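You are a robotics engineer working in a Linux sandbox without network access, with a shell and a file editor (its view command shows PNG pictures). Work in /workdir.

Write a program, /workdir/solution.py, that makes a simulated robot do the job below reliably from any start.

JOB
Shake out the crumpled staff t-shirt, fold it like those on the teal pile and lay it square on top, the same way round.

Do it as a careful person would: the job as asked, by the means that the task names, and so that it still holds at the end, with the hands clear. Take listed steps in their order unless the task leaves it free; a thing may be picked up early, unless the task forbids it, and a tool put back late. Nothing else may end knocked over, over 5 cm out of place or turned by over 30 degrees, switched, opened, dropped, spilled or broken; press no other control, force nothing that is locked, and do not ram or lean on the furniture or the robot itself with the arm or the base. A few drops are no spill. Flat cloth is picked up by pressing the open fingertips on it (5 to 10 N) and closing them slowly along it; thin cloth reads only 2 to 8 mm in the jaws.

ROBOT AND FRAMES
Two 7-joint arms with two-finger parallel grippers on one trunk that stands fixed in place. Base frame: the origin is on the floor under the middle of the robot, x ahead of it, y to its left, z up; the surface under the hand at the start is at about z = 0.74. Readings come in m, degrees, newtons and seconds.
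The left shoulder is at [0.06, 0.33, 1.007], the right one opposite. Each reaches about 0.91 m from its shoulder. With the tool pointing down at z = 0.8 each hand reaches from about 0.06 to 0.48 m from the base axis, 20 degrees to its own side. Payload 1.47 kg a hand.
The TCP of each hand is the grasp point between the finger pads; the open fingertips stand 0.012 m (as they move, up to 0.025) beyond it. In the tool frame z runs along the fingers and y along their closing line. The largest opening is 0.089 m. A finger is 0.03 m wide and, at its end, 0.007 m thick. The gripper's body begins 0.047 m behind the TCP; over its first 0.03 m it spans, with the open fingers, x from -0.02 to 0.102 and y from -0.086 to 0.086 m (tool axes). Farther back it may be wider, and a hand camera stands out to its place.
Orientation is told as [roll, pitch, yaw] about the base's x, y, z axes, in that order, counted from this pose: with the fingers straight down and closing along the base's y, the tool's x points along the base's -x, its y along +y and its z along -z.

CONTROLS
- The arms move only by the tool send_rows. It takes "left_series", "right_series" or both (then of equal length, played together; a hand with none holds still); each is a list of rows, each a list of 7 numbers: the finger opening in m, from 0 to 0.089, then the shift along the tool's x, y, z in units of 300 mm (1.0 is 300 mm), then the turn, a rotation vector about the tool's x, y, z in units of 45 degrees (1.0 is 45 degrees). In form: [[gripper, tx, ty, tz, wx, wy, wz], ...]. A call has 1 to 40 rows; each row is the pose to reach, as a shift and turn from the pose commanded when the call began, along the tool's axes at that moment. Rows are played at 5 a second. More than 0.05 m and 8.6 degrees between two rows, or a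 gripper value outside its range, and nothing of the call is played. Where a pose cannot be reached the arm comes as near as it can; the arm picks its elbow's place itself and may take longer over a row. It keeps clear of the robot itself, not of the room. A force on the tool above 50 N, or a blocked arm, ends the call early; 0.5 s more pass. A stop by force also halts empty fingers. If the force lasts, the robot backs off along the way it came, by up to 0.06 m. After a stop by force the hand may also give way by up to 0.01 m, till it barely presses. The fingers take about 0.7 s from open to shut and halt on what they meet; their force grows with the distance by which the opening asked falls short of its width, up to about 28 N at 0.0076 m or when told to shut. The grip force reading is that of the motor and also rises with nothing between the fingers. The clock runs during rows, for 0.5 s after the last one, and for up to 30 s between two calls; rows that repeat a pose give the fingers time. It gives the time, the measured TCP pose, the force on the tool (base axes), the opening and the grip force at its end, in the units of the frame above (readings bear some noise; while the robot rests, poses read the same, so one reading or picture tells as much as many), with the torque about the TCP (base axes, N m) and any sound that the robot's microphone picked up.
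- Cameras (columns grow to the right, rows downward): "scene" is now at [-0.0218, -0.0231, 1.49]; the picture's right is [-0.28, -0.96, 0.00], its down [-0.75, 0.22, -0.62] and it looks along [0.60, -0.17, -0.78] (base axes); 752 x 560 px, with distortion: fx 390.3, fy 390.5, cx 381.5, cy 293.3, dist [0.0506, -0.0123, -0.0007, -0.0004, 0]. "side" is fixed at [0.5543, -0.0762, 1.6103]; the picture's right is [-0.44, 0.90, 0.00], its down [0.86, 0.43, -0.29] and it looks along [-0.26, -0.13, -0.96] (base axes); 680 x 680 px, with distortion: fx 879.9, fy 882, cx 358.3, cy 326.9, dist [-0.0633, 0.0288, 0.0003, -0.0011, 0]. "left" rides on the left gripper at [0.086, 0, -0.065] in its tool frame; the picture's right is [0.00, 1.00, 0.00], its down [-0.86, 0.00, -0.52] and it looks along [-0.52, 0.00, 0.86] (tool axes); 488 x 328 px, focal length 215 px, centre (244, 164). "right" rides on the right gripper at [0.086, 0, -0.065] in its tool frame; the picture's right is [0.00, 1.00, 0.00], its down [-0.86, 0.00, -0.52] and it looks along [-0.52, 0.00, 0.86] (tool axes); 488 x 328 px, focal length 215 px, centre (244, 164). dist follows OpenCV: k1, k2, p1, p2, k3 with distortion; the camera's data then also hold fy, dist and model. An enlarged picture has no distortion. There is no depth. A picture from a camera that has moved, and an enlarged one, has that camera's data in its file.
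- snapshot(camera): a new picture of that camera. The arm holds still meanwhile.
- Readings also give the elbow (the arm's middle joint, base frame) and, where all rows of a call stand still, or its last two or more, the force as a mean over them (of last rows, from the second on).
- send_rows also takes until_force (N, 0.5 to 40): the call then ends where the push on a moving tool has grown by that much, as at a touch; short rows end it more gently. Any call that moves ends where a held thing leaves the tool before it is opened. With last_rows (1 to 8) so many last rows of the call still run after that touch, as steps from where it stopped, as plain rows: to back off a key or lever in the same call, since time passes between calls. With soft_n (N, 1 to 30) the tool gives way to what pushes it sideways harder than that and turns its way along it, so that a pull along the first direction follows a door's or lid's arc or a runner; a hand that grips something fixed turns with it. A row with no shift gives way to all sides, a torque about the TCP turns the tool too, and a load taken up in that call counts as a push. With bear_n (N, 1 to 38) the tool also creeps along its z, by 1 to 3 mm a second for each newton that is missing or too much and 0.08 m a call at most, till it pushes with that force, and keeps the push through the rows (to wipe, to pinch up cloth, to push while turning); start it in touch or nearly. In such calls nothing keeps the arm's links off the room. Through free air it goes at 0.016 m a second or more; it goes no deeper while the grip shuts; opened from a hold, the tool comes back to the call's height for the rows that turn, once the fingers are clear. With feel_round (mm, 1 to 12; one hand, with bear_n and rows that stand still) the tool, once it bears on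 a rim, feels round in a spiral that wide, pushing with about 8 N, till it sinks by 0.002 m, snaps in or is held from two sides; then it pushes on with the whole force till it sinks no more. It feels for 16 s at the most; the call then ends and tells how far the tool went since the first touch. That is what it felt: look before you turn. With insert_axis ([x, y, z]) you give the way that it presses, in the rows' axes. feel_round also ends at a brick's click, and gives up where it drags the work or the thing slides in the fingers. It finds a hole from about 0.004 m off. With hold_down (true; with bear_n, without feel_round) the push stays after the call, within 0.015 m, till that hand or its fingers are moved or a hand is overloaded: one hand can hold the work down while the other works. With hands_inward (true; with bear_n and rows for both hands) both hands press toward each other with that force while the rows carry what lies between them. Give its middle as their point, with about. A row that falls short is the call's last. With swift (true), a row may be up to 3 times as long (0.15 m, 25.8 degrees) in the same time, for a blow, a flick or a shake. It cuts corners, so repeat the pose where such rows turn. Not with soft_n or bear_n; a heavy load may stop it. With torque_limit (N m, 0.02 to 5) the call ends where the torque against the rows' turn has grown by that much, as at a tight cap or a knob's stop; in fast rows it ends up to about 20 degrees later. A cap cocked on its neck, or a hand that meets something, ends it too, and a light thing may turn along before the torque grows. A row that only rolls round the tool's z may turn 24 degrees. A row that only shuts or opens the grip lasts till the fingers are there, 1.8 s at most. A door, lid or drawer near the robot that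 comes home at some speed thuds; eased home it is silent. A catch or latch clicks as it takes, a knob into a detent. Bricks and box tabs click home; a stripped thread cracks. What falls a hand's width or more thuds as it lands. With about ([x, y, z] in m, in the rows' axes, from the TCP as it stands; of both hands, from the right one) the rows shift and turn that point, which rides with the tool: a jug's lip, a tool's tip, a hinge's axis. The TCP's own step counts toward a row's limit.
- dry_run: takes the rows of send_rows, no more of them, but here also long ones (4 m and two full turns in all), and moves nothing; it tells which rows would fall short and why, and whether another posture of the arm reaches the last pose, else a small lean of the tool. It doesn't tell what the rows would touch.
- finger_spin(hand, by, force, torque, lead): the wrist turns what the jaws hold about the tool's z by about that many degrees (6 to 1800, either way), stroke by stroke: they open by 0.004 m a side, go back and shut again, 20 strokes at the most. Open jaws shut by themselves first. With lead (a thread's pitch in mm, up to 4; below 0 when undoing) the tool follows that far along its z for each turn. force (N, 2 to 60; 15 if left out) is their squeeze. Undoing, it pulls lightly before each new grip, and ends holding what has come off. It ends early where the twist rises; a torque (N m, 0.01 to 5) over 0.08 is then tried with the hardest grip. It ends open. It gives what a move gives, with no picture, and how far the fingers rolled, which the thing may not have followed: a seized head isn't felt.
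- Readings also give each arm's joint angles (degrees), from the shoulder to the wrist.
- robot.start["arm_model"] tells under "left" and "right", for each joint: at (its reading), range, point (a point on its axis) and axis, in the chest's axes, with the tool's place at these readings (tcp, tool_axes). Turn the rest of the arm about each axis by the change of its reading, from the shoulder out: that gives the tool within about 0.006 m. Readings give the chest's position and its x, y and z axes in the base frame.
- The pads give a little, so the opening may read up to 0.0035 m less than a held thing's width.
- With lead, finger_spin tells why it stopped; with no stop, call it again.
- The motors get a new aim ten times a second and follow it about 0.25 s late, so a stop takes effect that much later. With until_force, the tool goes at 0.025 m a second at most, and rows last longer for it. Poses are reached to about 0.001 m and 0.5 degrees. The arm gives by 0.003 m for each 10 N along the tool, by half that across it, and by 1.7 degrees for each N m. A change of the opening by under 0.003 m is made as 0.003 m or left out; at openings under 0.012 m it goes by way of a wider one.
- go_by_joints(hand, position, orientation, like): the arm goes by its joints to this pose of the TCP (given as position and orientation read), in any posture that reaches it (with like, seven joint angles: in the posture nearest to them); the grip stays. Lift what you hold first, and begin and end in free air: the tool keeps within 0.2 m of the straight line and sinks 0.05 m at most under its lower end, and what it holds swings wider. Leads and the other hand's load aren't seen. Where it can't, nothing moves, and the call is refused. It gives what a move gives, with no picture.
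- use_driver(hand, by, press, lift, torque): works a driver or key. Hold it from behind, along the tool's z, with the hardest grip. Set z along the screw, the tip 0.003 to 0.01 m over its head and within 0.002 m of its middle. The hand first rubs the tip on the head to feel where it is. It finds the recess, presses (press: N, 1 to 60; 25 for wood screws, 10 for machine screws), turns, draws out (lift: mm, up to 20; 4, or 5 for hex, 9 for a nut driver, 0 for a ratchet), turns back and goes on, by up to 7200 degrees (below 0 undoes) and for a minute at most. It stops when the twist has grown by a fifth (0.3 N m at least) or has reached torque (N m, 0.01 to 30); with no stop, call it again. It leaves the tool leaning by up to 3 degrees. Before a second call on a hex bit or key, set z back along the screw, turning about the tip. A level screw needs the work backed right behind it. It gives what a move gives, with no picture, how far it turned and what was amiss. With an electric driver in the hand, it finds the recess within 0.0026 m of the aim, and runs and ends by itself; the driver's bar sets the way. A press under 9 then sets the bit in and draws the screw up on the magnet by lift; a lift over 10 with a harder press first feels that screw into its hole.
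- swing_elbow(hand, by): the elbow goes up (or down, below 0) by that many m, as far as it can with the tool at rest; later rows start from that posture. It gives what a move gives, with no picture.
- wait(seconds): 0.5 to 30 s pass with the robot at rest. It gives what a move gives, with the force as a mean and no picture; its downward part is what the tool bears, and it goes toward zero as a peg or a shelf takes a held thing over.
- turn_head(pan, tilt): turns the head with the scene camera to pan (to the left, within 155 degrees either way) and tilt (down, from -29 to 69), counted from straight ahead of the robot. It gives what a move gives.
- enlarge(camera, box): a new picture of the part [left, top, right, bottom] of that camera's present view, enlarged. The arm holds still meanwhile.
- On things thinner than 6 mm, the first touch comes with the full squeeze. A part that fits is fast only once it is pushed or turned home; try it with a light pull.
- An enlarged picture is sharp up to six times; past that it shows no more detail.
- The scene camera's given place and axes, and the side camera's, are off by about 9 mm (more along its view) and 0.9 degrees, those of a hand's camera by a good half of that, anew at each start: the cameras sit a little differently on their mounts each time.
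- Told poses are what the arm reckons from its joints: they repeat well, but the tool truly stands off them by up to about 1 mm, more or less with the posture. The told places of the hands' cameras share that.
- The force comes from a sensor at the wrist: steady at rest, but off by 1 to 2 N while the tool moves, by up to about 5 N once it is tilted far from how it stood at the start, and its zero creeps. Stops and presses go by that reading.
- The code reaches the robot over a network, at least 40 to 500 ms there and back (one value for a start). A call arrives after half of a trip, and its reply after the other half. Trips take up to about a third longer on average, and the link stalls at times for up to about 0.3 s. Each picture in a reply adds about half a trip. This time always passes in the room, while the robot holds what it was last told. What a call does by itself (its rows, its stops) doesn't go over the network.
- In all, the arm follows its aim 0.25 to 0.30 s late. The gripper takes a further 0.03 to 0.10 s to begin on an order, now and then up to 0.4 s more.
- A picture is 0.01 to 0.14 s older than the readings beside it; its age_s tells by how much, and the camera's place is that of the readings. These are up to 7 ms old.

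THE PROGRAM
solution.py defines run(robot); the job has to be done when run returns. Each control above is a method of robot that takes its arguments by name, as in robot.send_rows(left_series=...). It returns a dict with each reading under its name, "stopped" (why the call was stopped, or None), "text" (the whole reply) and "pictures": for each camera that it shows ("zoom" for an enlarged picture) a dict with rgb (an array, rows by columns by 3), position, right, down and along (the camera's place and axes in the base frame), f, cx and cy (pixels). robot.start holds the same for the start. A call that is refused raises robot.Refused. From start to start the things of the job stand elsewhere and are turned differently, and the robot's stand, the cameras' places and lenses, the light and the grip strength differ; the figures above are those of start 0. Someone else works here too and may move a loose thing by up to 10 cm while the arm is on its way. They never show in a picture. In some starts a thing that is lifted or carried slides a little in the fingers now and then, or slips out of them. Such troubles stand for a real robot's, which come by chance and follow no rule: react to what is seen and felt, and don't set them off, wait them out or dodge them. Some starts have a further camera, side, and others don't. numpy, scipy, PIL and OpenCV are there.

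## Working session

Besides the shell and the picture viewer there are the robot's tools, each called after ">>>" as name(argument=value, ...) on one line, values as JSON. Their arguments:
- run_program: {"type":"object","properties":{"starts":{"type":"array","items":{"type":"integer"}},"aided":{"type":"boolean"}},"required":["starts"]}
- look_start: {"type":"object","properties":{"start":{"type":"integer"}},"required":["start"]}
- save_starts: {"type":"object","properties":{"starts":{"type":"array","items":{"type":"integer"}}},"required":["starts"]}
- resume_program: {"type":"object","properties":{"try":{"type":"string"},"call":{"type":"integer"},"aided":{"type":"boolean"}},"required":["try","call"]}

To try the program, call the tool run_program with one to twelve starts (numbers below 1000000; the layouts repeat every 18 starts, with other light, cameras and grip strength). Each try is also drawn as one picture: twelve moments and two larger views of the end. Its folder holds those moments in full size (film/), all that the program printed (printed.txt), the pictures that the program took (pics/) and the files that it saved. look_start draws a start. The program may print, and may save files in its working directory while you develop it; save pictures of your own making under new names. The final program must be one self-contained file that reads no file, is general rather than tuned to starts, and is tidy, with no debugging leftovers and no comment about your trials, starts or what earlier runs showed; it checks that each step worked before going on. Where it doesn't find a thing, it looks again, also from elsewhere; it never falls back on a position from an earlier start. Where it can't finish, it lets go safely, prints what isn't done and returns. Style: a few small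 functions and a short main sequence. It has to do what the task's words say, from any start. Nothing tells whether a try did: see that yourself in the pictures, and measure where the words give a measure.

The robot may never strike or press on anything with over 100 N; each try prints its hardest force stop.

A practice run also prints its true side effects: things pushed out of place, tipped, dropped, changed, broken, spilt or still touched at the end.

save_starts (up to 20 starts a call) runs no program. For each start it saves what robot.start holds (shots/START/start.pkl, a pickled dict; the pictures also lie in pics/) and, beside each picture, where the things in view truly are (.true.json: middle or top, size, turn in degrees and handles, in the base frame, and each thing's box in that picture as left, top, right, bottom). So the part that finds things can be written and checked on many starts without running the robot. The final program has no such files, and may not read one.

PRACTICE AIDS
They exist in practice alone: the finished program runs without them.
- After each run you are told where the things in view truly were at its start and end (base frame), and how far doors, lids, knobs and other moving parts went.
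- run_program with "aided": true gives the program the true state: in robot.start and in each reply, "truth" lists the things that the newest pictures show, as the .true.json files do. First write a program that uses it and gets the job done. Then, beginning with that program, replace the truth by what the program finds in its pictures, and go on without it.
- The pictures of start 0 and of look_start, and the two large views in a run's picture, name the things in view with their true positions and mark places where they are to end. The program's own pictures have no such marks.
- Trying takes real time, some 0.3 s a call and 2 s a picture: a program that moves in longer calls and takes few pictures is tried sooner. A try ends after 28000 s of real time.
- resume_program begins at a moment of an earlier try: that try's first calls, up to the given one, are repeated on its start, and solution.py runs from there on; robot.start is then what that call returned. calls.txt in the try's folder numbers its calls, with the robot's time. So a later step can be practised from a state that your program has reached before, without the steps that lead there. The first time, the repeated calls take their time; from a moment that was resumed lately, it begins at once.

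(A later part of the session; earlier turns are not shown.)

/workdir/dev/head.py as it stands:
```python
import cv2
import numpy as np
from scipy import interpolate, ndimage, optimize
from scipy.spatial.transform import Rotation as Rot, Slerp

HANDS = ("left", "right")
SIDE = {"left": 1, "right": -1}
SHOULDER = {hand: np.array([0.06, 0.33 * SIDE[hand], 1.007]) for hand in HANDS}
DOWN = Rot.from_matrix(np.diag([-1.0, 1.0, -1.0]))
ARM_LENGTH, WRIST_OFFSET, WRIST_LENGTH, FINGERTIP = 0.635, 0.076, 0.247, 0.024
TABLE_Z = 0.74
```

```bash
cd /workdir && cat dev/rig.py dev/steps.py dev/dbg.py dev/e6.py dev/mk.sh
```

```text
# ---------------------------------------------------------------- moving
class Setback(Exception):
    """A step did not work; the shirt has to be looked at afresh."""


def bearing(hand, point):
    return heading(np.asarray(point)[:2] - SHOULDER[hand][:2])


def lean_for(hand, tip, fingers=(0, 0, -1)):
    """Least outward lean of the fingers with which the arm reaches a fingertip point, and how far it then falls short."""
    leans = Rot.from_rotvec(np.outer(np.radians(np.arange(0, 130, 0.25)), [*unit(bearing(hand, tip) - 90), 0]))
    z = leans.apply(fingers)
    to_shoulder = SHOULDER[hand] - (tip - (WRIST_LENGTH + FINGERTIP) * z)
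    along = (to_shoulder * z).sum(1)
    stretch = np.hypot(along, np.linalg.norm(to_shoulder - along[:, None] * z, axis=1) - WRIST_OFFSET)
    limit = max(np.interp(tip[2], [0.8, 1.1], [ARM_LENGTH, ARM_LENGTH - 0.045]), stretch.min() + 0.012)
    best = np.argmax(stretch <= limit)
    return leans[best], stretch[best] - ARM_LENGTH


def tool_pose(hand, state):
    axes = Rot.from_rotvec([state[6], -state[5], 0], degrees=True) * Rot.from_euler("z", state[3], degrees=True) * DOWN
    axes = lean_for(hand, state[:3], axes.apply([0, 0, 1]))[0] * axes
    return state[:3] - axes.apply([0, 0, FINGERTIP]), axes


class Rig:
    """The robot, steered by a state (fingertip x, y, z, yaw, opening, lean to x, lean to y) for each hand."""

    def __init__(self, robot):
        self.robot, self.reading = robot, robot.start
        self.state = {}
        self.camera_error = np.zeros(6)

    def call(self, name, **arguments):
        reply = getattr(self.robot, name)(**arguments)
        if "left_position" in reply:
            self.reading = reply
        return reply

    def pose(self, hand):
        turn = Rot.from_euler("xyz", self.reading[hand + "_orientation"], degrees=True)
        return np.array(self.reading[hand + "_position"]), turn * DOWN

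    def tip(self, hand):
        tcp, axes = self.pose(hand)
        return tcp + axes.apply([0, 0, FINGERTIP])

    def span(self):
        return np.linalg.norm(self.tip("left") - self.tip("right"))

    def play(self, paths, **options):
        """Send absolute poses (tcp, axes, opening); True if a touch that was asked for ended them."""
        for first in range(0, len(next(iter(paths.values()))), 40):
            series, astray = {}, False
            for hand, path in paths.items():
                origin, axes = self.pose(hand)
                series[hand + "_series"] = [
                    [float(opening), *(axes.inv().apply(tcp - origin) / 0.3).tolist(),
                     *((axes.inv() * turn).as_rotvec() / (np.pi / 4)).tolist()]
                    for tcp, turn, opening in path[first:first + 40]]
            stopped = self.call("send_rows", **series, **options)["stopped"]
            for hand, path in paths.items():
                goal, _, opening = path[first:first + 40][-1]
                if opening == 0 and self.reading[hand + "_opening"] < 0.001:
                    stopped = f"the {hand} hand holds no cloth"
                elif not stopped and "bear_n" not in options and np.linalg.norm(self.pose(hand)[0] - goal) > 0.025:
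                    stopped = f"the {hand} hand fell short"
            if stopped:
                for hand in paths:
                    self.state[hand][:3] = self.tip(hand)
                if "until_force" not in options or "as was asked" not in stopped:
                    raise Setback(stopped)
                return True
        return False

    def move(self, ways, step=0.046, hold=0, **options):
        """Go through waypoints in straight lines, the hands in step. None or a short waypoint keeps a value."""
        paths = {hand: [(*self.pose(hand), self.state[hand][4])] for hand in ways}
        for leg in range(max(map(len, ways.values()))):
            ends = {}
            for hand, way in ways.items():
                goal = list(way[min(leg, len(way) - 1)]) + [None] * 7
                ends[hand] = np.array([old if new is None else new for old, new in zip(self.state[hand], goal)])
            rows = self.rows_between(ends, {hand: path[-1] for hand, path in paths.items()}, step, options.get("swift"))
            for hand in ways:
                paths[hand] += rows[hand]
            self.state.update(ends)
        return self.play({hand: path[1:] + path[-1:] * hold for hand, path in paths.items()}, **options)

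    def rows_between(self, ends, firsts, step, swift):
        """Poses from the present states to the ends, spaced evenly within the limits of a row."""
        share = np.linspace(0, 1, 41)
        curves, effort = {}, np.full(40, 1e-6)
        for hand, end in ends.items():
            states = np.linspace(self.state[hand], end, 41)
            poses = [firsts[hand][:2]] + [tool_pose(hand, state) for state in states[1:]]
            tcps, turns = np.array([p[0] for p in poses]), Rot.concatenate([p[1] for p in poses])
            curves[hand] = interpolate.interp1d(share, np.c_[tcps, states[:, 4]], axis=0), Slerp(share, turns)
            effort = np.max([effort, np.linalg.norm(np.diff(tcps, axis=0), axis=1) / step,
                             (turns[:-1].inv() * turns[1:]).magnitude() / np.radians(23 if swift else 7.8)], 0)
        total = np.r_[0, np.cumsum(effort)]
        at = np.interp(np.linspace(0, total[-1], int(np.ceil(total[-1])) + 1)[1:], total, share)
        return {hand: [(line(t)[:3], turn(t), np.clip(line(t)[3], 0, 0.089)) for t in at]
                for hand, (line, turn) in curves.items()}

    def grip(self, hands, openings, sweep=None, **options):
        """Work the fingers; with sweep, each hand moves along it so that one finger stays in place."""
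        paths = {}
        for hand in hands:
            (tcp, axes), shift = self.pose(hand), np.r_[sweep[hand], 0] if sweep else 0
            paths[hand] = [(tcp + shift * (openings[0] - opening) / 2, axes, opening) for opening in openings]
            self.state[hand][4] = openings[-1]
        self.play(paths, **options)
        for hand in hands:
            self.state[hand][:3] = self.tip(hand)

    def home(self):
        for hand, side in SIDE.items():
            self.call("go_by_joints", hand=hand, position=[0.35, 0.45 * side, 1.1], orientation=[0, 0, 180],
                      like=[-22 * side, -33, 0, 125, 0, 90, -22 * side])
            self.state[hand] = np.array([*self.tip(hand), 180, 0.089, 0, 0])

    def park(self, hands=HANDS):
        self.move({hand: [(None, None, max(self.state[hand][2], 0.88)),
                          (max(self.state[hand][0], 0.35), None, max(self.state[hand][2], 0.92)),
                          (0.22, 0.6 * SIDE[hand], 1.08, 180 + 30 * SIDE[hand], 0.05, 0, 0)] for hand in hands})

    def look(self):
        return corrected(self.call("snapshot", camera="scene")["pictures"]["scene"], self.camera_error)

    def zoom(self, pic, point, half_width):
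        u, v = project(pic, point)
        box = [int(u - half_width), int(v - 0.75 * half_width), int(u + half_width), int(v + 0.75 * half_width)]
        return self.call("enlarge", camera="scene", box=box)["pictures"]["zoom"]

# ---------------------------------------------------------------- steps
def calibrate(rig, pic):
    """Find how the head camera sits on its mount by looking at the fingertips."""
    sightings = []
    for x, y in ((0.34, 0.2), (0.58, 0.2)):
        rig.move({hand: [(x, y * side, 0.93, 180 + 25 * side, 0.089)] for hand, side in SIDE.items()})
        for hand in HANDS:
            tcp, axes = rig.pose(hand)
            zoom = rig.zoom(pic, rig.tip(hand), 60)
            offset, contrast = finger_offset(zoom, tcp, axes.as_matrix(), rig.reading[hand + "_opening"])
            log("cal", offset, contrast)
            if contrast > 0.15:
                sightings.append((zoom, rig.tip(hand), project(zoom, rig.tip(hand)) + offset))
    error, miss = camera_error(sightings)
    log("camera", error, miss, len(sightings))
    if abs(error).max() < 0.06:
        rig.camera_error = error


class Scene:
    """The table's edges and the pile."""

    def __init__(self, rig):
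        pic = keep("scene", rig.look())
        self.top = TABLE_Z + 0.039
        found = blobs(tint(top_view(pic, self.top)) > 0.06, 0.01)[:2]
        pile, heap = sorted(found, key=lambda mask: places(mask)[:, 1].mean())
        self.pile, self.size = pile_top(pic, pile, self.top)
        self.near, self.far, self.left = table_edges(pic, places(heap).mean(0))
        self.right = self.pile[1] + self.size[0] / 2 + 0.01
        self.home = self.pile.copy()
        self.work = np.array([np.clip(self.pile[0], 0.45, 0.56), np.interp(self.pile[0], [0.41, 0.61], [-0.18, -0.25])])
        log("scene", self.pile, self.size, self.near, self.far, self.left)

    def cloth(self, pic, z=TABLE_Z + 0.004):
        view = top_view(pic, z)
        teal = tint(view) > 0.06
        found = blobs(teal & (MAP_Y > self.right + 0.005) & (MAP_Y < self.left + 0.1), 0.005)
        if not found:
            raise Setback("no shirt in view")
        return found[0], found[0] & ~teal


def pair(x, y, z, span, turn=0.0, yaw=(180, 180), lean=0):
    """Waypoints for both hands, a span apart on a line that is turned from the y axis."""
    return {hand: (*(np.array([x, y]) + SIDE[hand] * span / 2 * unit(turn + 90)), z, yaw[i] + turn, None, lean, 0)
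            for i, hand in enumerate(HANDS)}


def together(rig, *pairs, **options):
    return rig.move({hand: [both[hand] for both in pairs] for hand in HANDS}, **options)


def jaw_yaw(hand, point, closing):
    """Yaw whose jaws close along the given heading, or across the lean where the tool has to lean."""
    middle = 180 + bearing(hand, point)
    if lean_for(hand, np.array([*point, TABLE_Z]))[0].magnitude() > 0.03:
        return middle
    return middle + (closing - middle) % 180 - 90


def pinch(rig, spots, width=0.05, z=TABLE_Z + 0.012, force=7, sweep=None):
    """spots: for each hand (point, yaw, lean to x, lean to y)."""
    rig.move({hand: [(max(point[0], 0.36), point[1], z + 0.1, yaw, width, *lean), (*point, z + 0.04), (None, None, z)]
              for hand, (point, yaw, *lean) in spots.items()})
    if sweep is None:
        rig.grip(spots, [width] * 4 + [width * 0.66, width * 0.33, 0], bear_n=force)
    else:
        rig.grip(spots, [width] * 5 + list(np.linspace(width, 0, 7)[1:]) + [0, 0], sweep, bear_n=force)


def loose_tip(mask):
    disc = cv2.getStructuringElement(cv2.MORPH_ELLIPSE, (41, 41))
    core = cv2.morphologyEx(mask.astype(np.uint8), cv2.MORPH_OPEN, disc) > 0
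    return places(mask)[np.argmax(ndimage.distance_transform_edt(~core)[mask])]


def tip_spot(hand, mask, tip, depth=0.022):
    """Where and how to pinch just inside a tip of the cloth."""
    points = places(mask)
    tip = points[np.argmin(np.linalg.norm(points - tip, axis=1))]
    inward = points[np.linalg.norm(points - tip, axis=1) < 0.05].mean(0) - tip
    point = tip + depth * inward / np.linalg.norm(inward)
    return point, jaw_yaw(hand, point, heading(inward) + 90), 0, 0


def draw_out(rig, scene, mask, tip):
    """Hang the shirt from one tip, lay it out as a rope and take its other end."""
    pinch(rig, {"left": tip_spot("left", mask, tip)})
    high = np.array([max(scene.near + 0.15, 0.42), scene.right + 0.17, 1.53])
    while lean_for("left", high)[1] > -0.01:
        high[1] += 0.01
    x, y, z = high
    rig.move({"left": [(None, None, 0.95), (x, y + 0.2, 1.3, 180), high]})
    rig.move({"left": [(x, y + 0.02, z - 0.07), high] * 2}, step=0.08, swift=True, hold=3)
    rig.move({"left": [(x, y + 0.1, z - 0.07), (x, y + 0.68, 0.9)]})
    mask, _ = scene.cloth(keep("rope", rig.look()))
    points = places(mask)
    pinch(rig, {"right": tip_spot("right", mask, points[np.argmax(np.linalg.norm(points - rig.tip("left")[:2], axis=1))])})


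def shake_out(rig, scene):
    """Stretch the shirt between the hands, shake it and lay it down by drawing it away over the table."""
    x, y, z = max(scene.near + 0.18, 0.42), scene.right + 0.43, TABLE_Z + 0.55
    span = min(rig.span() - 0.02, 0.7)
    rig.move({hand: [(None, None, 0.9), pair(x, y, z, span)[hand]] for hand in HANDS})
    together(rig, pair(x, y, z, 0.82), until_force=3.5)
    span = rig.span() - 0.015
    log("span", span)
    together(rig, *[pair(x + dx, y, z + dx / 2, span - 0.02) for dx in (0.06, -0.06) * 2 + (0,)], step=0.14, swift=True)
    end = min(scene.far - 0.09, 0.85)
    start = max(end - 0.58, 0.26)
    together(rig, pair(start, y, z - 0.005, span), pair(start + 0.14, y, z - 0.08, span),
             pair(end - 0.04, y, TABLE_Z + 0.06, span, lean=30), pair(end, y, TABLE_Z + 0.018, span, lean=30))
    rig.grip(HANDS, [0.06])
    rig.park()


def spread(rig, scene):
    """Work the shirt until its body lies flat with the hem near; gives the frame of the body."""
    for attempt in range(4):
        mask, _ = scene.cloth(keep("lay", rig.look()))
        if mask.sum() * CELL ** 2 < 0.11:
            draw_out(rig, scene, mask, loose_tip(mask))
        else:
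            frame, gap = fit_part(mask, 0.68, V > 0.47, range(150, 211, 3))
            seam = max(0.11 + run_of(~mask, on_table(frame, (u, 0.57)), frame[2] + 180) for u in (0.254, -0.254))
            log("hem", frame, gap, seam)
            if gap < 0.008:
                return np.r_[on_table(frame, (0, 0 if seam > 0.39 else 0.41 - seam)), frame[2]]
            frame, gap = fit_part(mask, 0.017, (V < 0.17) & (abs(U) < 0.13), range(0, 360, 5))
            log("collar", frame, gap)
            points = places(mask)
            draw_out(rig, scene, mask, on_table(frame, (-0.3, 0.31)) if gap < 0.01 else points[np.argmax(points[:, 1])])
        shake_out(rig, scene)
    raise Setback("the shirt does not come to lie flat")


def fold_in_half(rig, scene, frame, P):
    """Lift the shirt by its side seams at half length and lay it down doubled, the collar far and on top."""
    yaw, turn = (270, 90), frame[2] - 180
    left, right = on_table(frame, [(-0.22, P["mid"]), (0.22, P["mid"])])
    pinch(rig, {"left": (left, yaw[0] + turn, 0, 0), "right": (right, yaw[1] + turn, 0, 0)}, width=0.04)
    span, (x, y) = rig.span() + 0.004, (left + right) / 2
    fold, aim = max(scene.near + 0.02, 0.3), scene.work[1] + 0.44
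    together(rig, pair(x, y, TABLE_Z + 0.1, span, turn, yaw), pair(0.6, aim, TABLE_Z + 0.45, span, 0, yaw))
    together(rig, *[pair(0.6 + dx, aim, TABLE_Z + 0.45 + dx / 2, span - 0.01, 0, yaw) for dx in (0.04, -0.04) * P["shakes"] + (0,)],
             step=0.1, swift=True, hold=3)
    keep("hang", rig.look())
    together(rig, pair(fold + 0.45, aim, TABLE_Z + 0.39, span, 0, yaw), pair(fold + 0.25, aim, TABLE_Z + 0.27, span, 0, yaw),
             pair(fold + 0.05, aim, TABLE_Z + 0.05, span, 0, yaw), pair(fold + 0.015, aim, TABLE_Z + 0.015, span, 0, yaw), step=0.04)
    rig.grip(HANDS, [0.04])
    rig.park()
    log("half target", fold, aim)


def slide_pile(rig, scene, goal):
    """Push the pile sideways with the right hand's open fingers."""
    way = goal - scene.pile[:2]
    side = np.sign(way[1])
    way[0] = np.clip(way[0], -0.15 * abs(way[1]), 0.15 * abs(way[1]))
    step = way / abs(way[1])
    touch = scene.pile[:2] + (0.012, 0) - (scene.size[0] / 2 + 0.025) * step
    start = touch - 0.03 * step
    z = TABLE_Z - 0.005 + 0.04 * lean_for("right", np.r_[start, TABLE_Z])[0].magnitude()
    rig.move({"right": [(*start, 0.9, 180 - 90 * side, 0.089, 0, 0), (None, None, z)]})
    rig.move({"right": [touch + way]}, step=0.025)
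    rig.move({"right": [touch + way - 0.02 * step, (None, None, 0.9)]})
    rig.park(["right"])
    scene.pile[:2] += way


def find_pile(rig, scene, tag):
    pic = keep(tag, rig.look())
    teal = (tint(top_view(pic, scene.top)) > 0.06) & (abs(MAP_Y - scene.pile[1]) < scene.size[0] / 2 + 0.025)
    scene.pile, size = pile_top(pic, blobs(teal, 0.01)[0], scene.top)
    scene.right = scene.pile[1] + scene.size[0] / 2 + 0.01
    log("pile", scene.pile, size)
    return pic


def side_line(scene, pic):
    """The ends of the line along which the doubled shirt's right side is to be folded under."""
    mask, printed = scene.cloth(pic, TABLE_Z + 0.006)
    inner = printed & ndimage.binary_erosion(mask, iterations=10)
    log("print", inner.sum())
    middle = np.median(places(inner), axis=0) if inner.sum() > 20 else places(mask).mean(0)
    across = np.linspace(-0.15, 0.15, 16)
    reach = np.array([run_of(mask, middle + (0, y), 180) for y in across])
    frame = np.r_[middle, 180 + np.degrees(np.arctan(np.median(reach[8:] - reach[:8]) / (across[8] - across[0])))]
    point = on_table(frame, (scene.size[0] / 2 + 0.004, 0))
    ends = [point + run_of(mask, point, frame[2] + turn) * unit(frame[2] + turn) for turn in (0, 180)]
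    log("line", frame, *ends)
    return ends


def fold_sides(rig, scene, ends, P):
    """Hang the doubled shirt from that line and drape it on the pile so that both sides come to lie under the middle."""
    along = heading(ends[1] - ends[0])
    width, inward = P["w"], unit(along)
    near, far = ends[0] + (P["bite"] - width / 2) * inward, ends[1] - (P["bite"] - width / 2) * inward
    tilt = P["tilt"]
    aside = next(a for a in range(0, 46, 3) if a == 45 or lean_for(
        "right", np.r_[far, TABLE_Z], Rot.from_rotvec([a, tilt, 0], degrees=True).apply([0, 0, -1]))[0].magnitude() < 0.02)
    log("aside", aside)
    spin = P.get("spin", 0)
    pinch(rig, {"left": (near, 90 + spin + along, tilt, 0), "right": (far, 270 - spin + along, -tilt, aside)}, width, TABLE_Z + 0.016, P["f"],
          {"left": P["shift"] * inward, "right": -P["shift"] * inward})
    span, inset = rig.span(), (rig.tip("left")[:2] - ends[0]) @ inward
    rig.move({hand: [(None, None, TABLE_Z + 0.06)] for hand in HANDS}, step=0.025)
    for hand in HANDS:
        keep("cam" + hand, rig.call("snapshot", camera=hand)["pictures"][hand])
    half, v = scene.size[0] / 2 + 0.004, scene.size[1] / 2 - inset

    def at(u, height, left, right):
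        return {"left": (*on_table(scene.pile, (u, v)), scene.top + height, scene.pile[2] - 90 + spin, None, 0, -left),
                "right": (*on_table(scene.pile, (u, v - span)), scene.top + height, scene.pile[2] + 90 - spin, None, 0, right)}
    u = in_frame(scene.pile, near)[0]
    together(rig, at(u - 0.08, 0.25, 15, 25), at(u, 0.53, 30, 30))
    if P["shakes2"]:
        together(rig, *[at(u + du, 0.53 - du / 2, 30, 30) for du in (0.04, -0.04) * 2 + (0,)], step=0.1, swift=True, hold=3)
    keep("hang2", rig.look())
    together(rig, at(0.08, 0.51, 55, 60), step=0.035, hold=3)
    lead = P["lead"]
    together(rig, at(-0.053 - lead / 2, 0.362, 40, 45), at(-half - lead, 0.265, 30, 30), at(half - 0.06, 0.07, 30, 15),
             at(half - 0.015, 0.025, 30, 10), step=0.025)
    rig.grip(HANDS, [0.045])
    rig.move({hand: [(None, None, scene.top + 0.1), (None, scene.pile[1] + 0.1 + 0.1 * SIDE[hand], 1.0)] for hand in HANDS})
    rig.park(["left"])
    rig.park(["right"])

# ---- development logging
import time, pickle, traceback
LOG=open('log.txt','w')
def log(*a): print(*[np.round(x,3).tolist() if isinstance(x,(np.ndarray,float)) else x for x in a],file=LOG,flush=True)
_call=Rig.call; _T=[time.time(),0]
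def _dcall(s,name,**kw):
    r=_call(s,name,**kw); _T[1]+=1; q=s.reading
    log(_T[1],name,q.get('clock'),'r%.0f'%(time.time()-_T[0]),*[f"| {h[0]} {np.round(s.tip(h),3).tolist()} F{q[h+'_force']} o{q[h+'_opening']}" for h in HANDS],(r.get('stopped') or '')[:90]); _T[0]=time.time()
    for l in r['text'].split('\n'):
        if 'short' in l or 'reach' in l: log('   !!',l,q['left_joint angles'],q['right_joint angles'])
    if r.get('truth'): s.truth=r['truth']
    if name=='snapshot' and r.get('truth'):
        for S in r['truth']:
            if 'staff' in S['name']: log('   TRUE',S['own_corners'],S['neck'],S['lies_open'],S['top_z'])
    return r
Rig.call=_dcall
def keep(tag,pic):
    log('KEEP',tag); d=dict(pic); d['rgb']=cv2.imencode('.png',np.ascontiguousarray(pic['rgb']))[1]; pickle.dump(d,open(f'k{_T[1]:03d}_{tag}.pkl','wb')); return pic
STARTS={(0.4569,0.073):0,(0.3449,0.1854):1,(0.3851,0.0704):2,(0.3614,0.1512):3,(0.3714,0.1234):4,(0.4282,0.1746):5,(0.3982,0.4795):6,(0.3902,0.0342):7,(0.4612,0.0351):8,(0.456,0.0787):9,(0.4315,0.3147):10,(0.3777,0.1041):11,(0.4627,0.0031):12,(0.3735,0.1177):13,(0.4405,0.1426):14,(0.4532,0.0929):15,(0.3973,0.3301):16,(0.4547,0.088):17}
def layout(robot): return min(STARTS.items(),key=lambda kv:np.hypot(*np.subtract(kv[0],robot.start['left_position'][:2])))[1]
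def run(robot):
    g=Rig(robot); k=layout(robot); i=[5,4,1,11,6,16,3,2,13,9,8,12].index(k)
    t=[(0,0,.03,.05,7),(0,1,.03,.05,7),(6,0,.03,.05,7),(6,1,.03,.05,7),(12,1,.03,.05,7),(6,1,.045,.06,7),(20,0,.03,.05,7),(6,0,.045,.06,10),(0,0,.047,.06,11),(6,1,.022,.035,7),(0,1,.04,.055,12),(0,0,.035,.05,10)][i]
    P=dict(zip(('tilt','shift','bite','w','f'),t),mid=0.36,shakes=(1,2,0)[i%3],shakes2=i%2,lead=0.05)
    if i==8: P['spin']=90
    log(P)
    try:
        g.home(); g.call('turn_head',pan=0,tilt=56); calibrate(g,g.look()); g.park()
        sc=Scene(g)
        fr=spread(g,sc); fold_in_half(g,sc,fr,P); keep('half',g.look())
        slide_pile(g,sc,sc.work); pic=find_pile(g,sc,'pushed')
        fold_sides(g,sc,side_line(sc,pic),P)
        pic=keep('done',g.look()); keep('dz',corrected(g.zoom(pic,[*sc.pile[:2],sc.top],115),g.camera_error))
        slide_pile(g,sc,sc.home[:2]); keep('end',g.look())
    except Exception as e:
        log(traceback.format_exc()); print('EXC',repr(e)[:150]); keep('exc',g.look())
#!/bin/bash
cd /workdir; cat "$@" > /workdir/solution.py; python3 -m py_compile solution.py; date
```

```bash
cd /workdir && cat dev/kv.py dev/lib.py && cat /tmp/w/t.py && ls runs/010_start5 && cat runs/010_start5/log.txt | cut -c1-260
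```

```text
"""kv.py RUN "[starts]" tag,tag [opts]: top views of kept pictures -> dev/m.png"""
import sys,glob; sys.path.insert(0,'/workdir/dev')
from geo import *
def kload(f):
    d=pickle.load(open(f,'rb')); d['rgb']=cv2.imdecode(d['rgb'],1); return d
def kv(run,starts,tags,res=0.0028,x0=0.14,x1=0.98,w=1.0,z=0.745,cols=1,raw=(),auto=False,out='/workdir/dev/m.png'):
    rows=[]
    for s in starts:
        row=[]
        for t in tags:
            t0,_,i=t.partition(':'); fs=sorted(glob.glob(f'/workdir/runs/{run}_start{s}/k???_{t0}.pkl')); H=len(np.arange(x1,x0,-res)); W=int(w/res)
            try: f=fs[int(i or -1)]
            except IndexError: row.append(np.zeros((H,W,3),np.uint8)); continue
            d=kload(f)
            if t0 in raw: im=cv2.resize(d['rgb'],(W,H),interpolation=cv2.INTER_AREA)
            else:
                v=topview(d,z,0.15,1.0,-0.9,0.9,0.01).astype(float); m=(v[...,1]-v[...,0])/(v[...,1]+v[...,0]+20)>0.08
                n,L,st,c=cv2.connectedComponentsWithStats(m.astype(np.uint8)); ok=[j for j in range(1,n) if st[j,4]>150]
                j=min(ok,key=lambda j:c[j,0]) if ok else 0; yc=0.9-(st[j,0]+st[j,2]/2)*0.01; xc=1.0-(st[j,1]+st[j,3]/2)*0.01; dx=xc-(x0+x1)/2 if auto else 0
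                im=cv2.resize(topview(d,z,x0+dx,x1+dx,yc-w/2,yc+w/2,res),(W,H))
            im=im[:,:,::-1].copy(); cv2.putText(im,f'{s}:{f.split("/")[-1][1:-4]}',(3,14),0,0.5,(0,255,255),1); row.append(im)
        rows.append(np.hstack(row))
    while len(rows)%cols: rows.append(np.zeros_like(rows[0]))
    cv2.imwrite(out,np.vstack([np.hstack(rows[i:i+cols]) for i in range(0,len(rows),cols)]))
if __name__=='__main__':
    kv(sys.argv[1],eval(sys.argv[2]),sys.argv[3].split(','),**(eval('dict(%s)'%sys.argv[4]) if len(sys.argv)>4 else {}))
import pickle,glob,re,time,json,sys
exec(open('/workdir/dev/head.py').read()+open('/workdir/dev/see.py').read())
def kload(f):
    d=pickle.load(open(f,'rb')); d['rgb']=cv2.imdecode(d['rgb'],1); return d
def kf(run,s,tag,i=-1): return kload(sorted(glob.glob(f'/workdir/runs/{run}_start{s}/k???_{tag}.pkl'))[i])
PILE={0:(.475,-.574),1:(.425,-.424),2:(.475,-.524),3:(.475,-.474),4:(.425,-.424),5:(.425,-.424),6:(.425,-.224),7:(.475,-.574),8:(.575,-.574),9:(.525,-.524),10:(.425,-.324),11:(.425,-.524),12:(.625,-.624),13:(.525,-.474),16:(.425,-.324),17:(.575,-.574)}
def px(p): p=np.asarray(p); return np.stack([(p[...,1]-MAP_Y[0,0])/CELL,(p[...,0]-MAP_X[0,0])/CELL],-1)
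def dots(im,P,c,r=1):
    for q in px(P).reshape(-1,2): cv2.circle(im,(int(round(q[0])),int(round(q[1]))),r,c,-1)
def crop(im,c,w=0.9,h=0.8,t='',k=1.0):
    q=px(c); W,H=int(w/CELL),int(h/CELL); o=cv2.getRectSubPix(im,(W,H),(float(q[0]),float(q[1])))[::-1,::-1,::-1].copy()
    if k!=1: o=cv2.resize(o,None,fx=k,fy=k,interpolation=cv2.INTER_AREA if k<1 else cv2.INTER_CUBIC)
    cv2.putText(o,t,(3,14),0,0.45,(0,255,255),1); return o
def sheet(ims,cols,out='/workdir/dev/m.png'):
    while len(ims)%cols: ims=ims+[np.zeros_like(ims[0])]
    cv2.imwrite(out,np.vstack([np.hstack(ims[i:i+cols]) for i in range(0,len(ims),cols)]))
exec(open('/workdir/dev/fake2.py').read())
for k in [5,6,16,3,2,13,9,8,12]:
    r=fake.Fake(k); px,py=S.PILE[k]; chk=Check(); old=watch(chk); S.Rig.wall=px+0.465
    S.calibrate=lambda g,p: None
    def init(s,rig):
        s.top=0.779; s.pile=np.array([px-0.015,py,180.]); s.size=np.array([0.264,0.335]); s.near,s.far,s.left=px-0.23,px+0.47,py+1.024; s.right=py+0.142
        s.home=s.pile.copy(); s.work=np.array([np.clip(s.pile[0],0.45,0.56),np.interp(s.pile[0],[0.41,0.61],[-0.18,-0.25])]); global SC; SC=s
    S.Scene.__init__=init
    S.find_pile=lambda g,s,t: g.look()
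    xe=px-0.235; yc=py+0.572; end=min(xe+0.61,0.85)
    def rect(fr,w,l): return S.on_table(np.array(fr),[(-w,-l),(w,-l),(w,l),(-w,l)])
    def seq():
        yield rect([xe+0.25,py+0.48,0],0.12,0.12); yield rect([xe+0.2,yc,0],0.3,0.06)
        sh=S.on_table(np.array([end+0.19,yc,180]),S.EDGE); sh[:,0]=np.minimum(sh[:,0],end+0.02); yield sh
        yield rect([max(xe+0.025,0.3)+0.16,SC.work[1]+0.45,180],0.24,0.16)
    it=seq()
    def cloth(s,pic,z=0): m=paint(next(it)); return m,m
    S.Scene.cloth=cloth
    S.run(r); S.Rig.play=old; print(k,r.r['clock'],{a:round(float(v),3) for a,v in chk.w.items() if v<0.01},[l for l in open('log.txt') if 'aside' in l][-1:])
calls.txt
film
film.png
k012_scene.pkl
k013_lay.pkl
k019_rope.pkl
k028_lay.pkl
k033_hang.pkl
k037_half.pkl
k042_pushed.pkl
k046_camleft.pkl
k047_camright.pkl
k049_hang2.pkl
k056_done.pkl
k057_dz.pkl
k062_end.pkl
log.txt
pics
printed.txt
solution.py
{'tilt': 0, 'shift': 0, 'bite': 0.03, 'w': 0.05, 'f': 7, 'mid': 0.36, 'shakes': 1, 'shakes2': 0, 'lead': 0.05}
1 go_by_joints 3.4 r3 | l [0.35, 0.45, 1.077] F[0.0, 0.2, 0.3] o0.0888 | r [0.425, -0.182, 0.992] F[0.2, 0.0, -0.1] o0.0888 
2 go_by_joints 6.9 r3 | l [0.35, 0.45, 1.077] F[0.0, 0.1, -0.2] o0.0888 | r [0.35, -0.45, 1.076] F[0.4, 0.0, 0.0] o0.0888 
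3 turn_head 8.0 r2 | l [0.35, 0.45, 1.077] F[-0.1, 0.3, -0.3] o0.0888 | r [0.35, -0.45, 1.076] F[-0.3, 0.1, -0.3] o0.0888 
4 snapshot 8.0 r1 | l [0.35, 0.45, 1.077] F[-0.1, 0.3, -0.3] o0.0888 | r [0.35, -0.45, 1.076] F[-0.3, 0.1, -0.3] o0.0888 
   TRUE [[0.47, 0.086, 0.742], [0.404, 0.037, 0.741], [0.528, -0.036, 0.741], [0.401, 0.15, 0.741]] [0.522, 0.031, 0.748] 0.13 0.869
5 send_rows 10.2 r1 | l [0.34, 0.2, 0.928] F[0.3, 0.0, 0.1] o0.0888 | r [0.34, -0.2, 0.93] F[0.0, 0.0, 0.0] o0.0888 
6 enlarge 10.2 r1 | l [0.34, 0.2, 0.928] F[0.3, 0.0, 0.1] o0.0888 | r [0.34, -0.2, 0.93] F[0.0, 0.0, 0.0] o0.0888 
cal [21, 16] 0.44
7 enlarge 10.2 r1 | l [0.34, 0.2, 0.928] F[0.3, 0.0, 0.1] o0.0888 | r [0.34, -0.2, 0.93] F[0.0, 0.0, 0.0] o0.0888 
cal [70, 21] 0.414
8 send_rows 13.2 r2 | l [0.58, 0.199, 0.932] F[0.0, 0.1, 0.0] o0.0888 | r [0.58, -0.199, 0.931] F[0.1, 0.0, 0.0] o0.0888 
9 enlarge 13.2 r2 | l [0.58, 0.199, 0.932] F[0.0, 0.1, 0.0] o0.0888 | r [0.58, -0.199, 0.931] F[0.1, 0.0, 0.0] o0.0888 
cal [31, 0] 0.446
10 enlarge 13.2 r1 | l [0.58, 0.199, 0.932] F[0.0, 0.1, 0.0] o0.0888 | r [0.58, -0.199, 0.931] F[0.1, 0.0, 0.0] o0.0888 
cal [76, 6] 0.371
camera [-0.001, -0.001, 0.025, 0.007, -0.018, -0.007] 3.439 4
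11 send_rows 18.0 r3 | l [0.223, 0.602, 1.079] F[0.2, 0.2, -0.2] o0.0496 | r [0.221, -0.6, 1.081] F[-0.3, 0.1, 0.1] o0.0496 
12 snapshot 18.0 r1 | l [0.223, 0.602, 1.079] F[0.2, 0.2, -0.2] o0.0496 | r [0.221, -0.6, 1.081] F[-0.3, 0.1, 0.1] o0.0496 
   TRUE [[0.47, 0.086, 0.742], [0.404, 0.037, 0.741], [0.528, -0.036, 0.741], [0.401, 0.15, 0.741]] [0.522, 0.031, 0.748] 0.13 0.869
KEEP scene
scene [0.409, -0.426, 179.58] [0.261, 0.332] 0.195 0.893 0.601
13 snapshot 18.0 r2 | l [0.223, 0.602, 1.079] F[0.2, 0.2, -0.2] o0.0496 | r [0.221, -0.6, 1.081] F[-0.3, 0.1, 0.1] o0.0496 
   TRUE [[0.47, 0.086, 0.742], [0.404, 0.037, 0.741], [0.528, -0.036, 0.741], [0.401, 0.15, 0.741]] [0.522, 0.031, 0.748] 0.13 0.869
KEEP lay
14 send_rows 23.3 r17 | l [0.417, 0.139, 0.752] F[0.2, 0.0, 0.0] o0.0496 | r [0.221, -0.6, 1.081] F[0.1, 0.1, 0.0] o0.0496 
15 send_rows 30.7 r71 | l [0.419, 0.138, 0.743] F[0.0, 2.0, 7.2] o0.0076 | r [0.221, -0.6, 1.081] F[0.1, 0.0, -0.2] o0.0496 
16 send_rows 36.6 r90 | l [0.426, -0.118, 1.526] F[0.5, 0.1, -1.3] o0.0052 | r [0.221, -0.6, 1.081] F[0.0, -0.1, -0.2] o0.0496 
17 send_rows 38.6 r24 | l [0.42, -0.115, 1.529] F[0.5, 0.0, -1.5] o0.0052 | r [0.221, -0.6, 1.081] F[0.2, 0.3, 0.1] o0.0496 
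18 send_rows 44.3 r73 | l [0.422, 0.566, 0.903] F[-0.1, 0.3, -0.6] o0.0048 | r [0.221, -0.6, 1.081] F[-0.1, 0.0, -0.3] o0.0496 
19 snapshot 44.3 r4 | l [0.422, 0.566, 0.903] F[-0.1, 0.3, -0.6] o0.0048 | r [0.221, -0.6, 1.081] F[-0.1, 0.0, -0.3] o0.0496 
   TRUE [[0.446, 0.151, 0.771], [0.444, 0.008, 0.742], [0.475, -0.005, 0.743], [0.403, 0.568, 0.905]] [0.376, 0.309, 0.742] 0.26 0.924
KEEP rope
20 send_rows 50.1 r66 | l [0.423, 0.565, 0.903] F[0.0, 0.2, -0.5] o0.0048 | r [0.496, 0.003, 0.753] F[0.1, -0.1, -0.1] o0.0496 
21 send_rows 57.8 r113 | l [0.423, 0.565, 0.903] F[-0.1, 0.3, -0.3] o0.0048 | r [0.499, 0.005, 0.744] F[1.5, 0.7, 6.5] o0.0064 
22 send_rows 62.9 r56 | l [0.419, 0.43, 1.29] F[-0.1, 0.2, -1.0] o0.0048 | r [0.424, -0.134, 1.287] F[-0.4, -0.2, -0.8] o0.0056 
23 send_rows 66.4 r31 | l [0.42, 0.485, 1.289] F[-0.2, -2.7, -0.7] o0.0052 | r [0.42, -0.195, 1.29] F[0.0, 2.2, -1.0] o0.0064 stopped in row 2 (right hand): the force on the tool changed by as much as was asked; the 
span 0.665
24 send_rows 69.5 r31 | l [0.419, 0.468, 1.29] F[0.0, -0.9, -0.9] o0.0048 | r [0.42, -0.179, 1.288] F[-0.6, 0.1, -0.7] o0.0056 
25 send_rows 74.8 r52 | l [0.802, 0.476, 0.757] F[-0.4, -0.8, -0.6] o0.0048 | r [0.802, -0.184, 0.759] F[-0.9, -0.4, -0.3] o0.0056 
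26 send_rows 76.8 r16 | l [0.803, 0.476, 0.757] F[0.0, 0.4, -0.3] o0.0596 | r [0.802, -0.184, 0.759] F[-1.2, -1.8, -0.2] o0.06 
27 send_rows 81.5 r14 | l [0.22, 0.603, 1.08] F[0.0, 0.0, -0.2] o0.0504 | r [0.218, -0.599, 1.076] F[0.4, -0.2, -0.1] o0.0508 
28 snapshot 81.5 r2 | l [0.22, 0.603, 1.08] F[0.0, 0.0, -0.2] o0.0504 | r [0.218, -0.599, 1.076] F[0.4, -0.2, -0.1] o0.0508 
   TRUE [[0.377, 0.422, 0.743], [0.349, -0.053, 0.746], [0.801, -0.173, 0.75], [0.8, 0.493, 0.754]] [0.695, 0.17, 0.746] 0.73 0.768
KEEP lay
hem [1.034, 0.149, 176.818] 0.0030715864 0.417
29 send_rows 88.6 r13 | l [0.686, 0.391, 0.748] F[-0.1, 0.5, -0.1] o0.0416 | r [0.661, -0.052, 0.749] F[0.4, 0.0, -0.2] o0.0388 
30 send_rows 96.2 r77 | l [0.688, 0.392, 0.743] F[0.1, 0.1, 6.4] o0.0044 | r [0.664, -0.051, 0.743] F[-0.1, -0.4, 6.9] o0.0044 
31 send_rows 99.4 r35 | l [0.6, 0.482, 1.185] F[-0.5, 0.1, -0.3] o0.0036 | r [0.6, 0.039, 1.183] F[-0.5, -0.2, -1.4] o0.004 
32 send_rows 101.3 r19 | l [0.6, 0.479, 1.19] F[0.0, 0.0, -0.8] o0.0036 | r [0.6, 0.04, 1.19] F[-1.1, -0.9, -1.6] o0.004 
33 snapshot 101.3 r2 | l [0.6, 0.479, 1.19] F[0.0, 0.0, -0.8] o0.0036 | r [0.6, 0.04, 1.19] F[-1.1, -0.9, -1.6] o0.004 
   TRUE [[0.552, 0.463, 0.89], [0.585, 0.026, 0.899], [0.589, -0.003, 0.964], [0.592, 0.482, 0.942]] [0.624, 0.257, 0.829] 0.11 1.207
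KEEP hang
34 send_rows 107.1 r50 | l [0.314, 0.484, 0.756] F[0.4, 0.0, 0.6] o0.0024 | r [0.315, 0.037, 0.755] F[1.0, 0.0, 1.0] o0.0036 
35 send_rows 108.4 r9 | l [0.314, 0.484, 0.756] F[-0.1, 0.1, 0.0] o0.0396 | r [0.315, 0.037, 0.755] F[0.4, -0.2, 0.1] o0.0396 
36 send_rows 113.9 r10 | l [0.22, 0.601, 1.079] F[0.0, 0.5, -0.1] o0.0484 | r [0.222, -0.6, 1.079] F[-0.1, -0.2, 0.2] o0.0488 
half target 0.3 0.26
37 snapshot 113.9 r2 | l [0.22, 0.601, 1.079] F[0.0, 0.5, -0.1] o0.0484 | r [0.222, -0.6, 1.079] F[-0.1, -0.2, 0.2] o0.0488 
   TRUE [[0.527, 0.48, 0.742], [0.577, 0.021, 0.741], [0.479, 0.002, 0.741], [0.535, 0.488, 0.745]] [0.661, 0.264, 0.742] 0.5 0.775
KEEP half
38 send_rows 118.1 r3 | l [0.22, 0.601, 1.079] F[0.3, 0.4, -0.3] o0.0484 | r [0.391, -0.612, 0.735] F[-0.2, -0.1, -0.2] o0.0888 
39 send_rows 121.1 r4 | l [0.22, 0.601, 1.079] F[0.2, 0.4, 0.0] o0.0484 | r [0.433, -0.335, 0.734] F[-0.2, -1.2, 0.8] o0.0888 
40 send_rows 123.0 r3 | l [0.22, 0.601, 1.079] F[0.0, 0.2, -0.2] o0.0484 | r [0.431, -0.355, 0.9] F[0.1, -0.2, -0.3] o0.0888 
41 send_rows 125.7 r3 | l [0.22, 0.601, 1.079] F[0.1, 0.6, -0.3] o0.0484 | r [0.221, -0.6, 1.081] F[0.7, -0.5, -0.2] o0.0496 
42 snapshot 125.7 r1 | l [0.22, 0.601, 1.079] F[0.1, 0.6, -0.3] o0.0484 | r [0.221, -0.6, 1.081] F[0.7, -0.5, -0.2] o0.0496 
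   TRUE [[0.527, 0.48, 0.742], [0.577, 0.021, 0.741], [0.479, 0.002, 0.741], [0.535, 0.488, 0.745]] [0.661, 0.264, 0.742] 0.5 0.775
KEEP pushed
pile [0.429, -0.175, 182.932] [0.267, 0.333]
print 339
line [0.482, 0.264, 180.0] [0.305, 0.129] [0.645, 0.129]
aside 9
43 send_rows 133.4 r14 | l [0.308, 0.129, 0.756] F[0.2, 0.5, 0.0] o0.0484 | r [0.636, 0.127, 0.746] F[-0.1, 0.0, -0.2] o0.0496 
44 send_rows 142.2 r57 | l [0.311, 0.127, 0.745] F[2.8, 1.3, 7.1] o0.0088 | r [0.634, 0.131, 0.745] F[-4.8, 0.3, 7.1] o0.0084 
45 send_rows 143.5 r10 | l [0.309, 0.129, 0.798] F[4.2, 0.5, -0.3] o0.0076 | r [0.632, 0.13, 0.792] F[-4.1, -0.2, -1.1] o0.0028 
46 snapshot 143.5 r1 | l [0.309, 0.129, 0.798] F[4.2, 0.5, -0.3] o0.0076 | r [0.632, 0.13, 0.792] F[-4.1, -0.2, -1.1] o0.0028 
   TRUE [[0.532, 0.476, 0.742], [0.58, 0.03, 0.744], [0.477, 0.003, 0.741], [0.536, 0.486, 0.744]] [0.657, 0.251, 0.744] 0.49 0.81
KEEP camleft
47 snapshot 143.5 r1 | l [0.309, 0.129, 0.798] F[4.2, 0.5, -0.3] o0.0076 | r [0.632, 0.13, 0.792] F[-4.1, -0.2, -1.1] o0.0028 
   TRUE [[0.532, 0.476, 0.742], [0.58, 0.03, 0.744], [0.477, 0.003, 0.741], [0.536, 0.486, 0.744]] [0.657, 0.251, 0.744] 0.49 0.81
KEEP camright
48 send_rows 147.1 r25 | l [0.258, 0.125, 1.308] F[2.8, 0.6, -1.0] o0.002 | r [0.572, 0.141, 1.31] F[-3.1, 0.7, -3.6] o0.0028 
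49 snapshot 147.1 r2 | l [0.258, 0.125, 1.308] F[2.8, 0.6, -1.0] o0.002 | r [0.572, 0.141, 1.31] F[-3.1, 0.7, -3.6] o0.0028 
   TRUE [[0.258, 0.062, 0.808], [0.238, 0.179, 0.99], [0.461, 0.095, 1.118], [0.506, 0.191, 0.84]] [0.594, 0.182, 1.211] 0.14 1.328
KEEP hang2
50 send_rows 150.8 r22 | l [0.275, -0.263, 1.292] F[3.7, 0.4, -1.2] o0.002 | r [0.596, -0.249, 1.291] F[-3.7, 0.7, -3.2] o0.0028 
51 send_rows 157.8 r54 | l [0.276, -0.305, 0.805] F[3.0, 1.3, -0.2] o0.002 | r [0.597, -0.287, 0.803] F[-2.8, 0.0, -0.2] o0.0028 
52 send_rows 159.8 r18 | l [0.273, -0.305, 0.804] F[0.2, 0.3, -0.1] o0.0452 | r [0.599, -0.287, 0.804] F[0.2, 0.0, -0.5] o0.0452 
53 send_rows 162.5 r12 | l [0.272, 0.024, 1.0] F[0.4, 0.3, -0.1] o0.0452 | r [0.599, -0.175, 0.999] F[0.2, -0.4, -0.7] o0.0452 
54 send_rows 167.1 r4 | l [0.221, 0.601, 1.081] F[0.2, 0.6, 0.0] o0.0512 | r [0.598, -0.175, 1.0] F[0.0, 0.0, -0.4] o0.0452 
55 send_rows 171.9 r5 | l [0.222, 0.6, 1.081] F[0.1, 0.3, -0.2] o0.0512 | r [0.22, -0.6, 1.08] F[0.1, -0.4, 0.0] o0.0512 
56 snapshot 171.9 r1 | l [0.222, 0.6, 1.081] F[0.1, 0.3, -0.2] o0.0512 | r [0.22, -0.6, 1.08] F[0.1, -0.4, 0.0] o0.0512 
   TRUE [[0.274, -0.326, 0.777], [0.239, -0.064, 0.749], [0.486, -0.142, 0.797], [0.523, -0.203, 0.78]] [0.645, -0.17, 0.767] 0.36 0.835
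KEEP done
57 enlarge 171.9 r1 | l [0.222, 0.6, 1.081] F[0.1, 0.3, -0.2] o0.0512 | r [0.22, -0.6, 1.08] F[0.1, -0.4, 0.0] o0.0512 
KEEP dz
58 send_rows 177.0 r4 | l [0.222, 0.6, 1.081] F[0.1, 0.3, -0.2] o0.0512 | r [0.455, 0.011, 0.734] F[-0.3, 0.0, -0.2] o0.0864 
59 send_rows 180.1 r36 | l [0.222, 0.6, 1.081] F[0.1, 0.8, -0.3] o0.0512 | r [0.434, -0.27, 0.734] F[1.0, 2.7, 0.5] o0.0868 
60 send_rows 181.7 r8 | l [0.222, 0.6, 1.081] F[-0.1, 0.4, -0.1] o0.0512 | r [0.435, -0.251, 0.9] F[-0.1, -0.3, -0.2] o0.0864 
61 send_rows 186.0 r4 | l [0.222, 0.6, 1.081] F[-0.1, 0.2, -0.2] o0.0512 | r [0.221, -0.599, 1.082] F[0.1, -0.3, 0.3] o0.0496 
62 snapshot 186.0 r1 | l [0.222, 0.6, 1.081] F[-0.1, 0.2, -0.2] o0.0512 | r [0.221, -0.599, 1.082] F[0.1, -0.3, 0.3] o0.0496 
   TRUE [[0.244, -0.569, 0.774], [0.225, -0.301, 0.748], [0.468, -0.398, 0.797], [0.502, -0.461, 0.78]] [0.627, -0.432, 0.766] 0.36 0.834
KEEP end
```

View /workdir/start0/pics/000_scene.png

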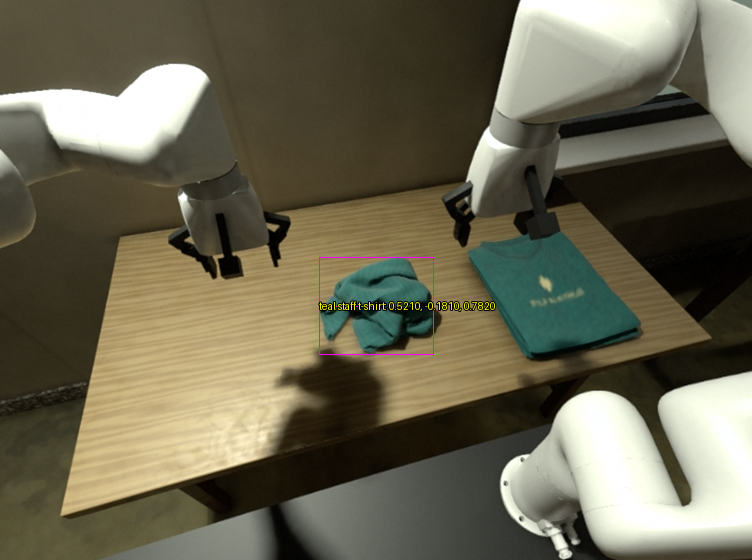

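```bash
cd /workdir && python3 dev/kv.py 010 "[5,4,1,11,6,3]" lay,half,hang2,done "res=0.0022,w=0.8,raw=('hang2',)" && python3 -c "
import cv2; print(cv2.imread('/workdir/dev/m.png').shape)"
```

```text
(2292, 1452, 3)
```

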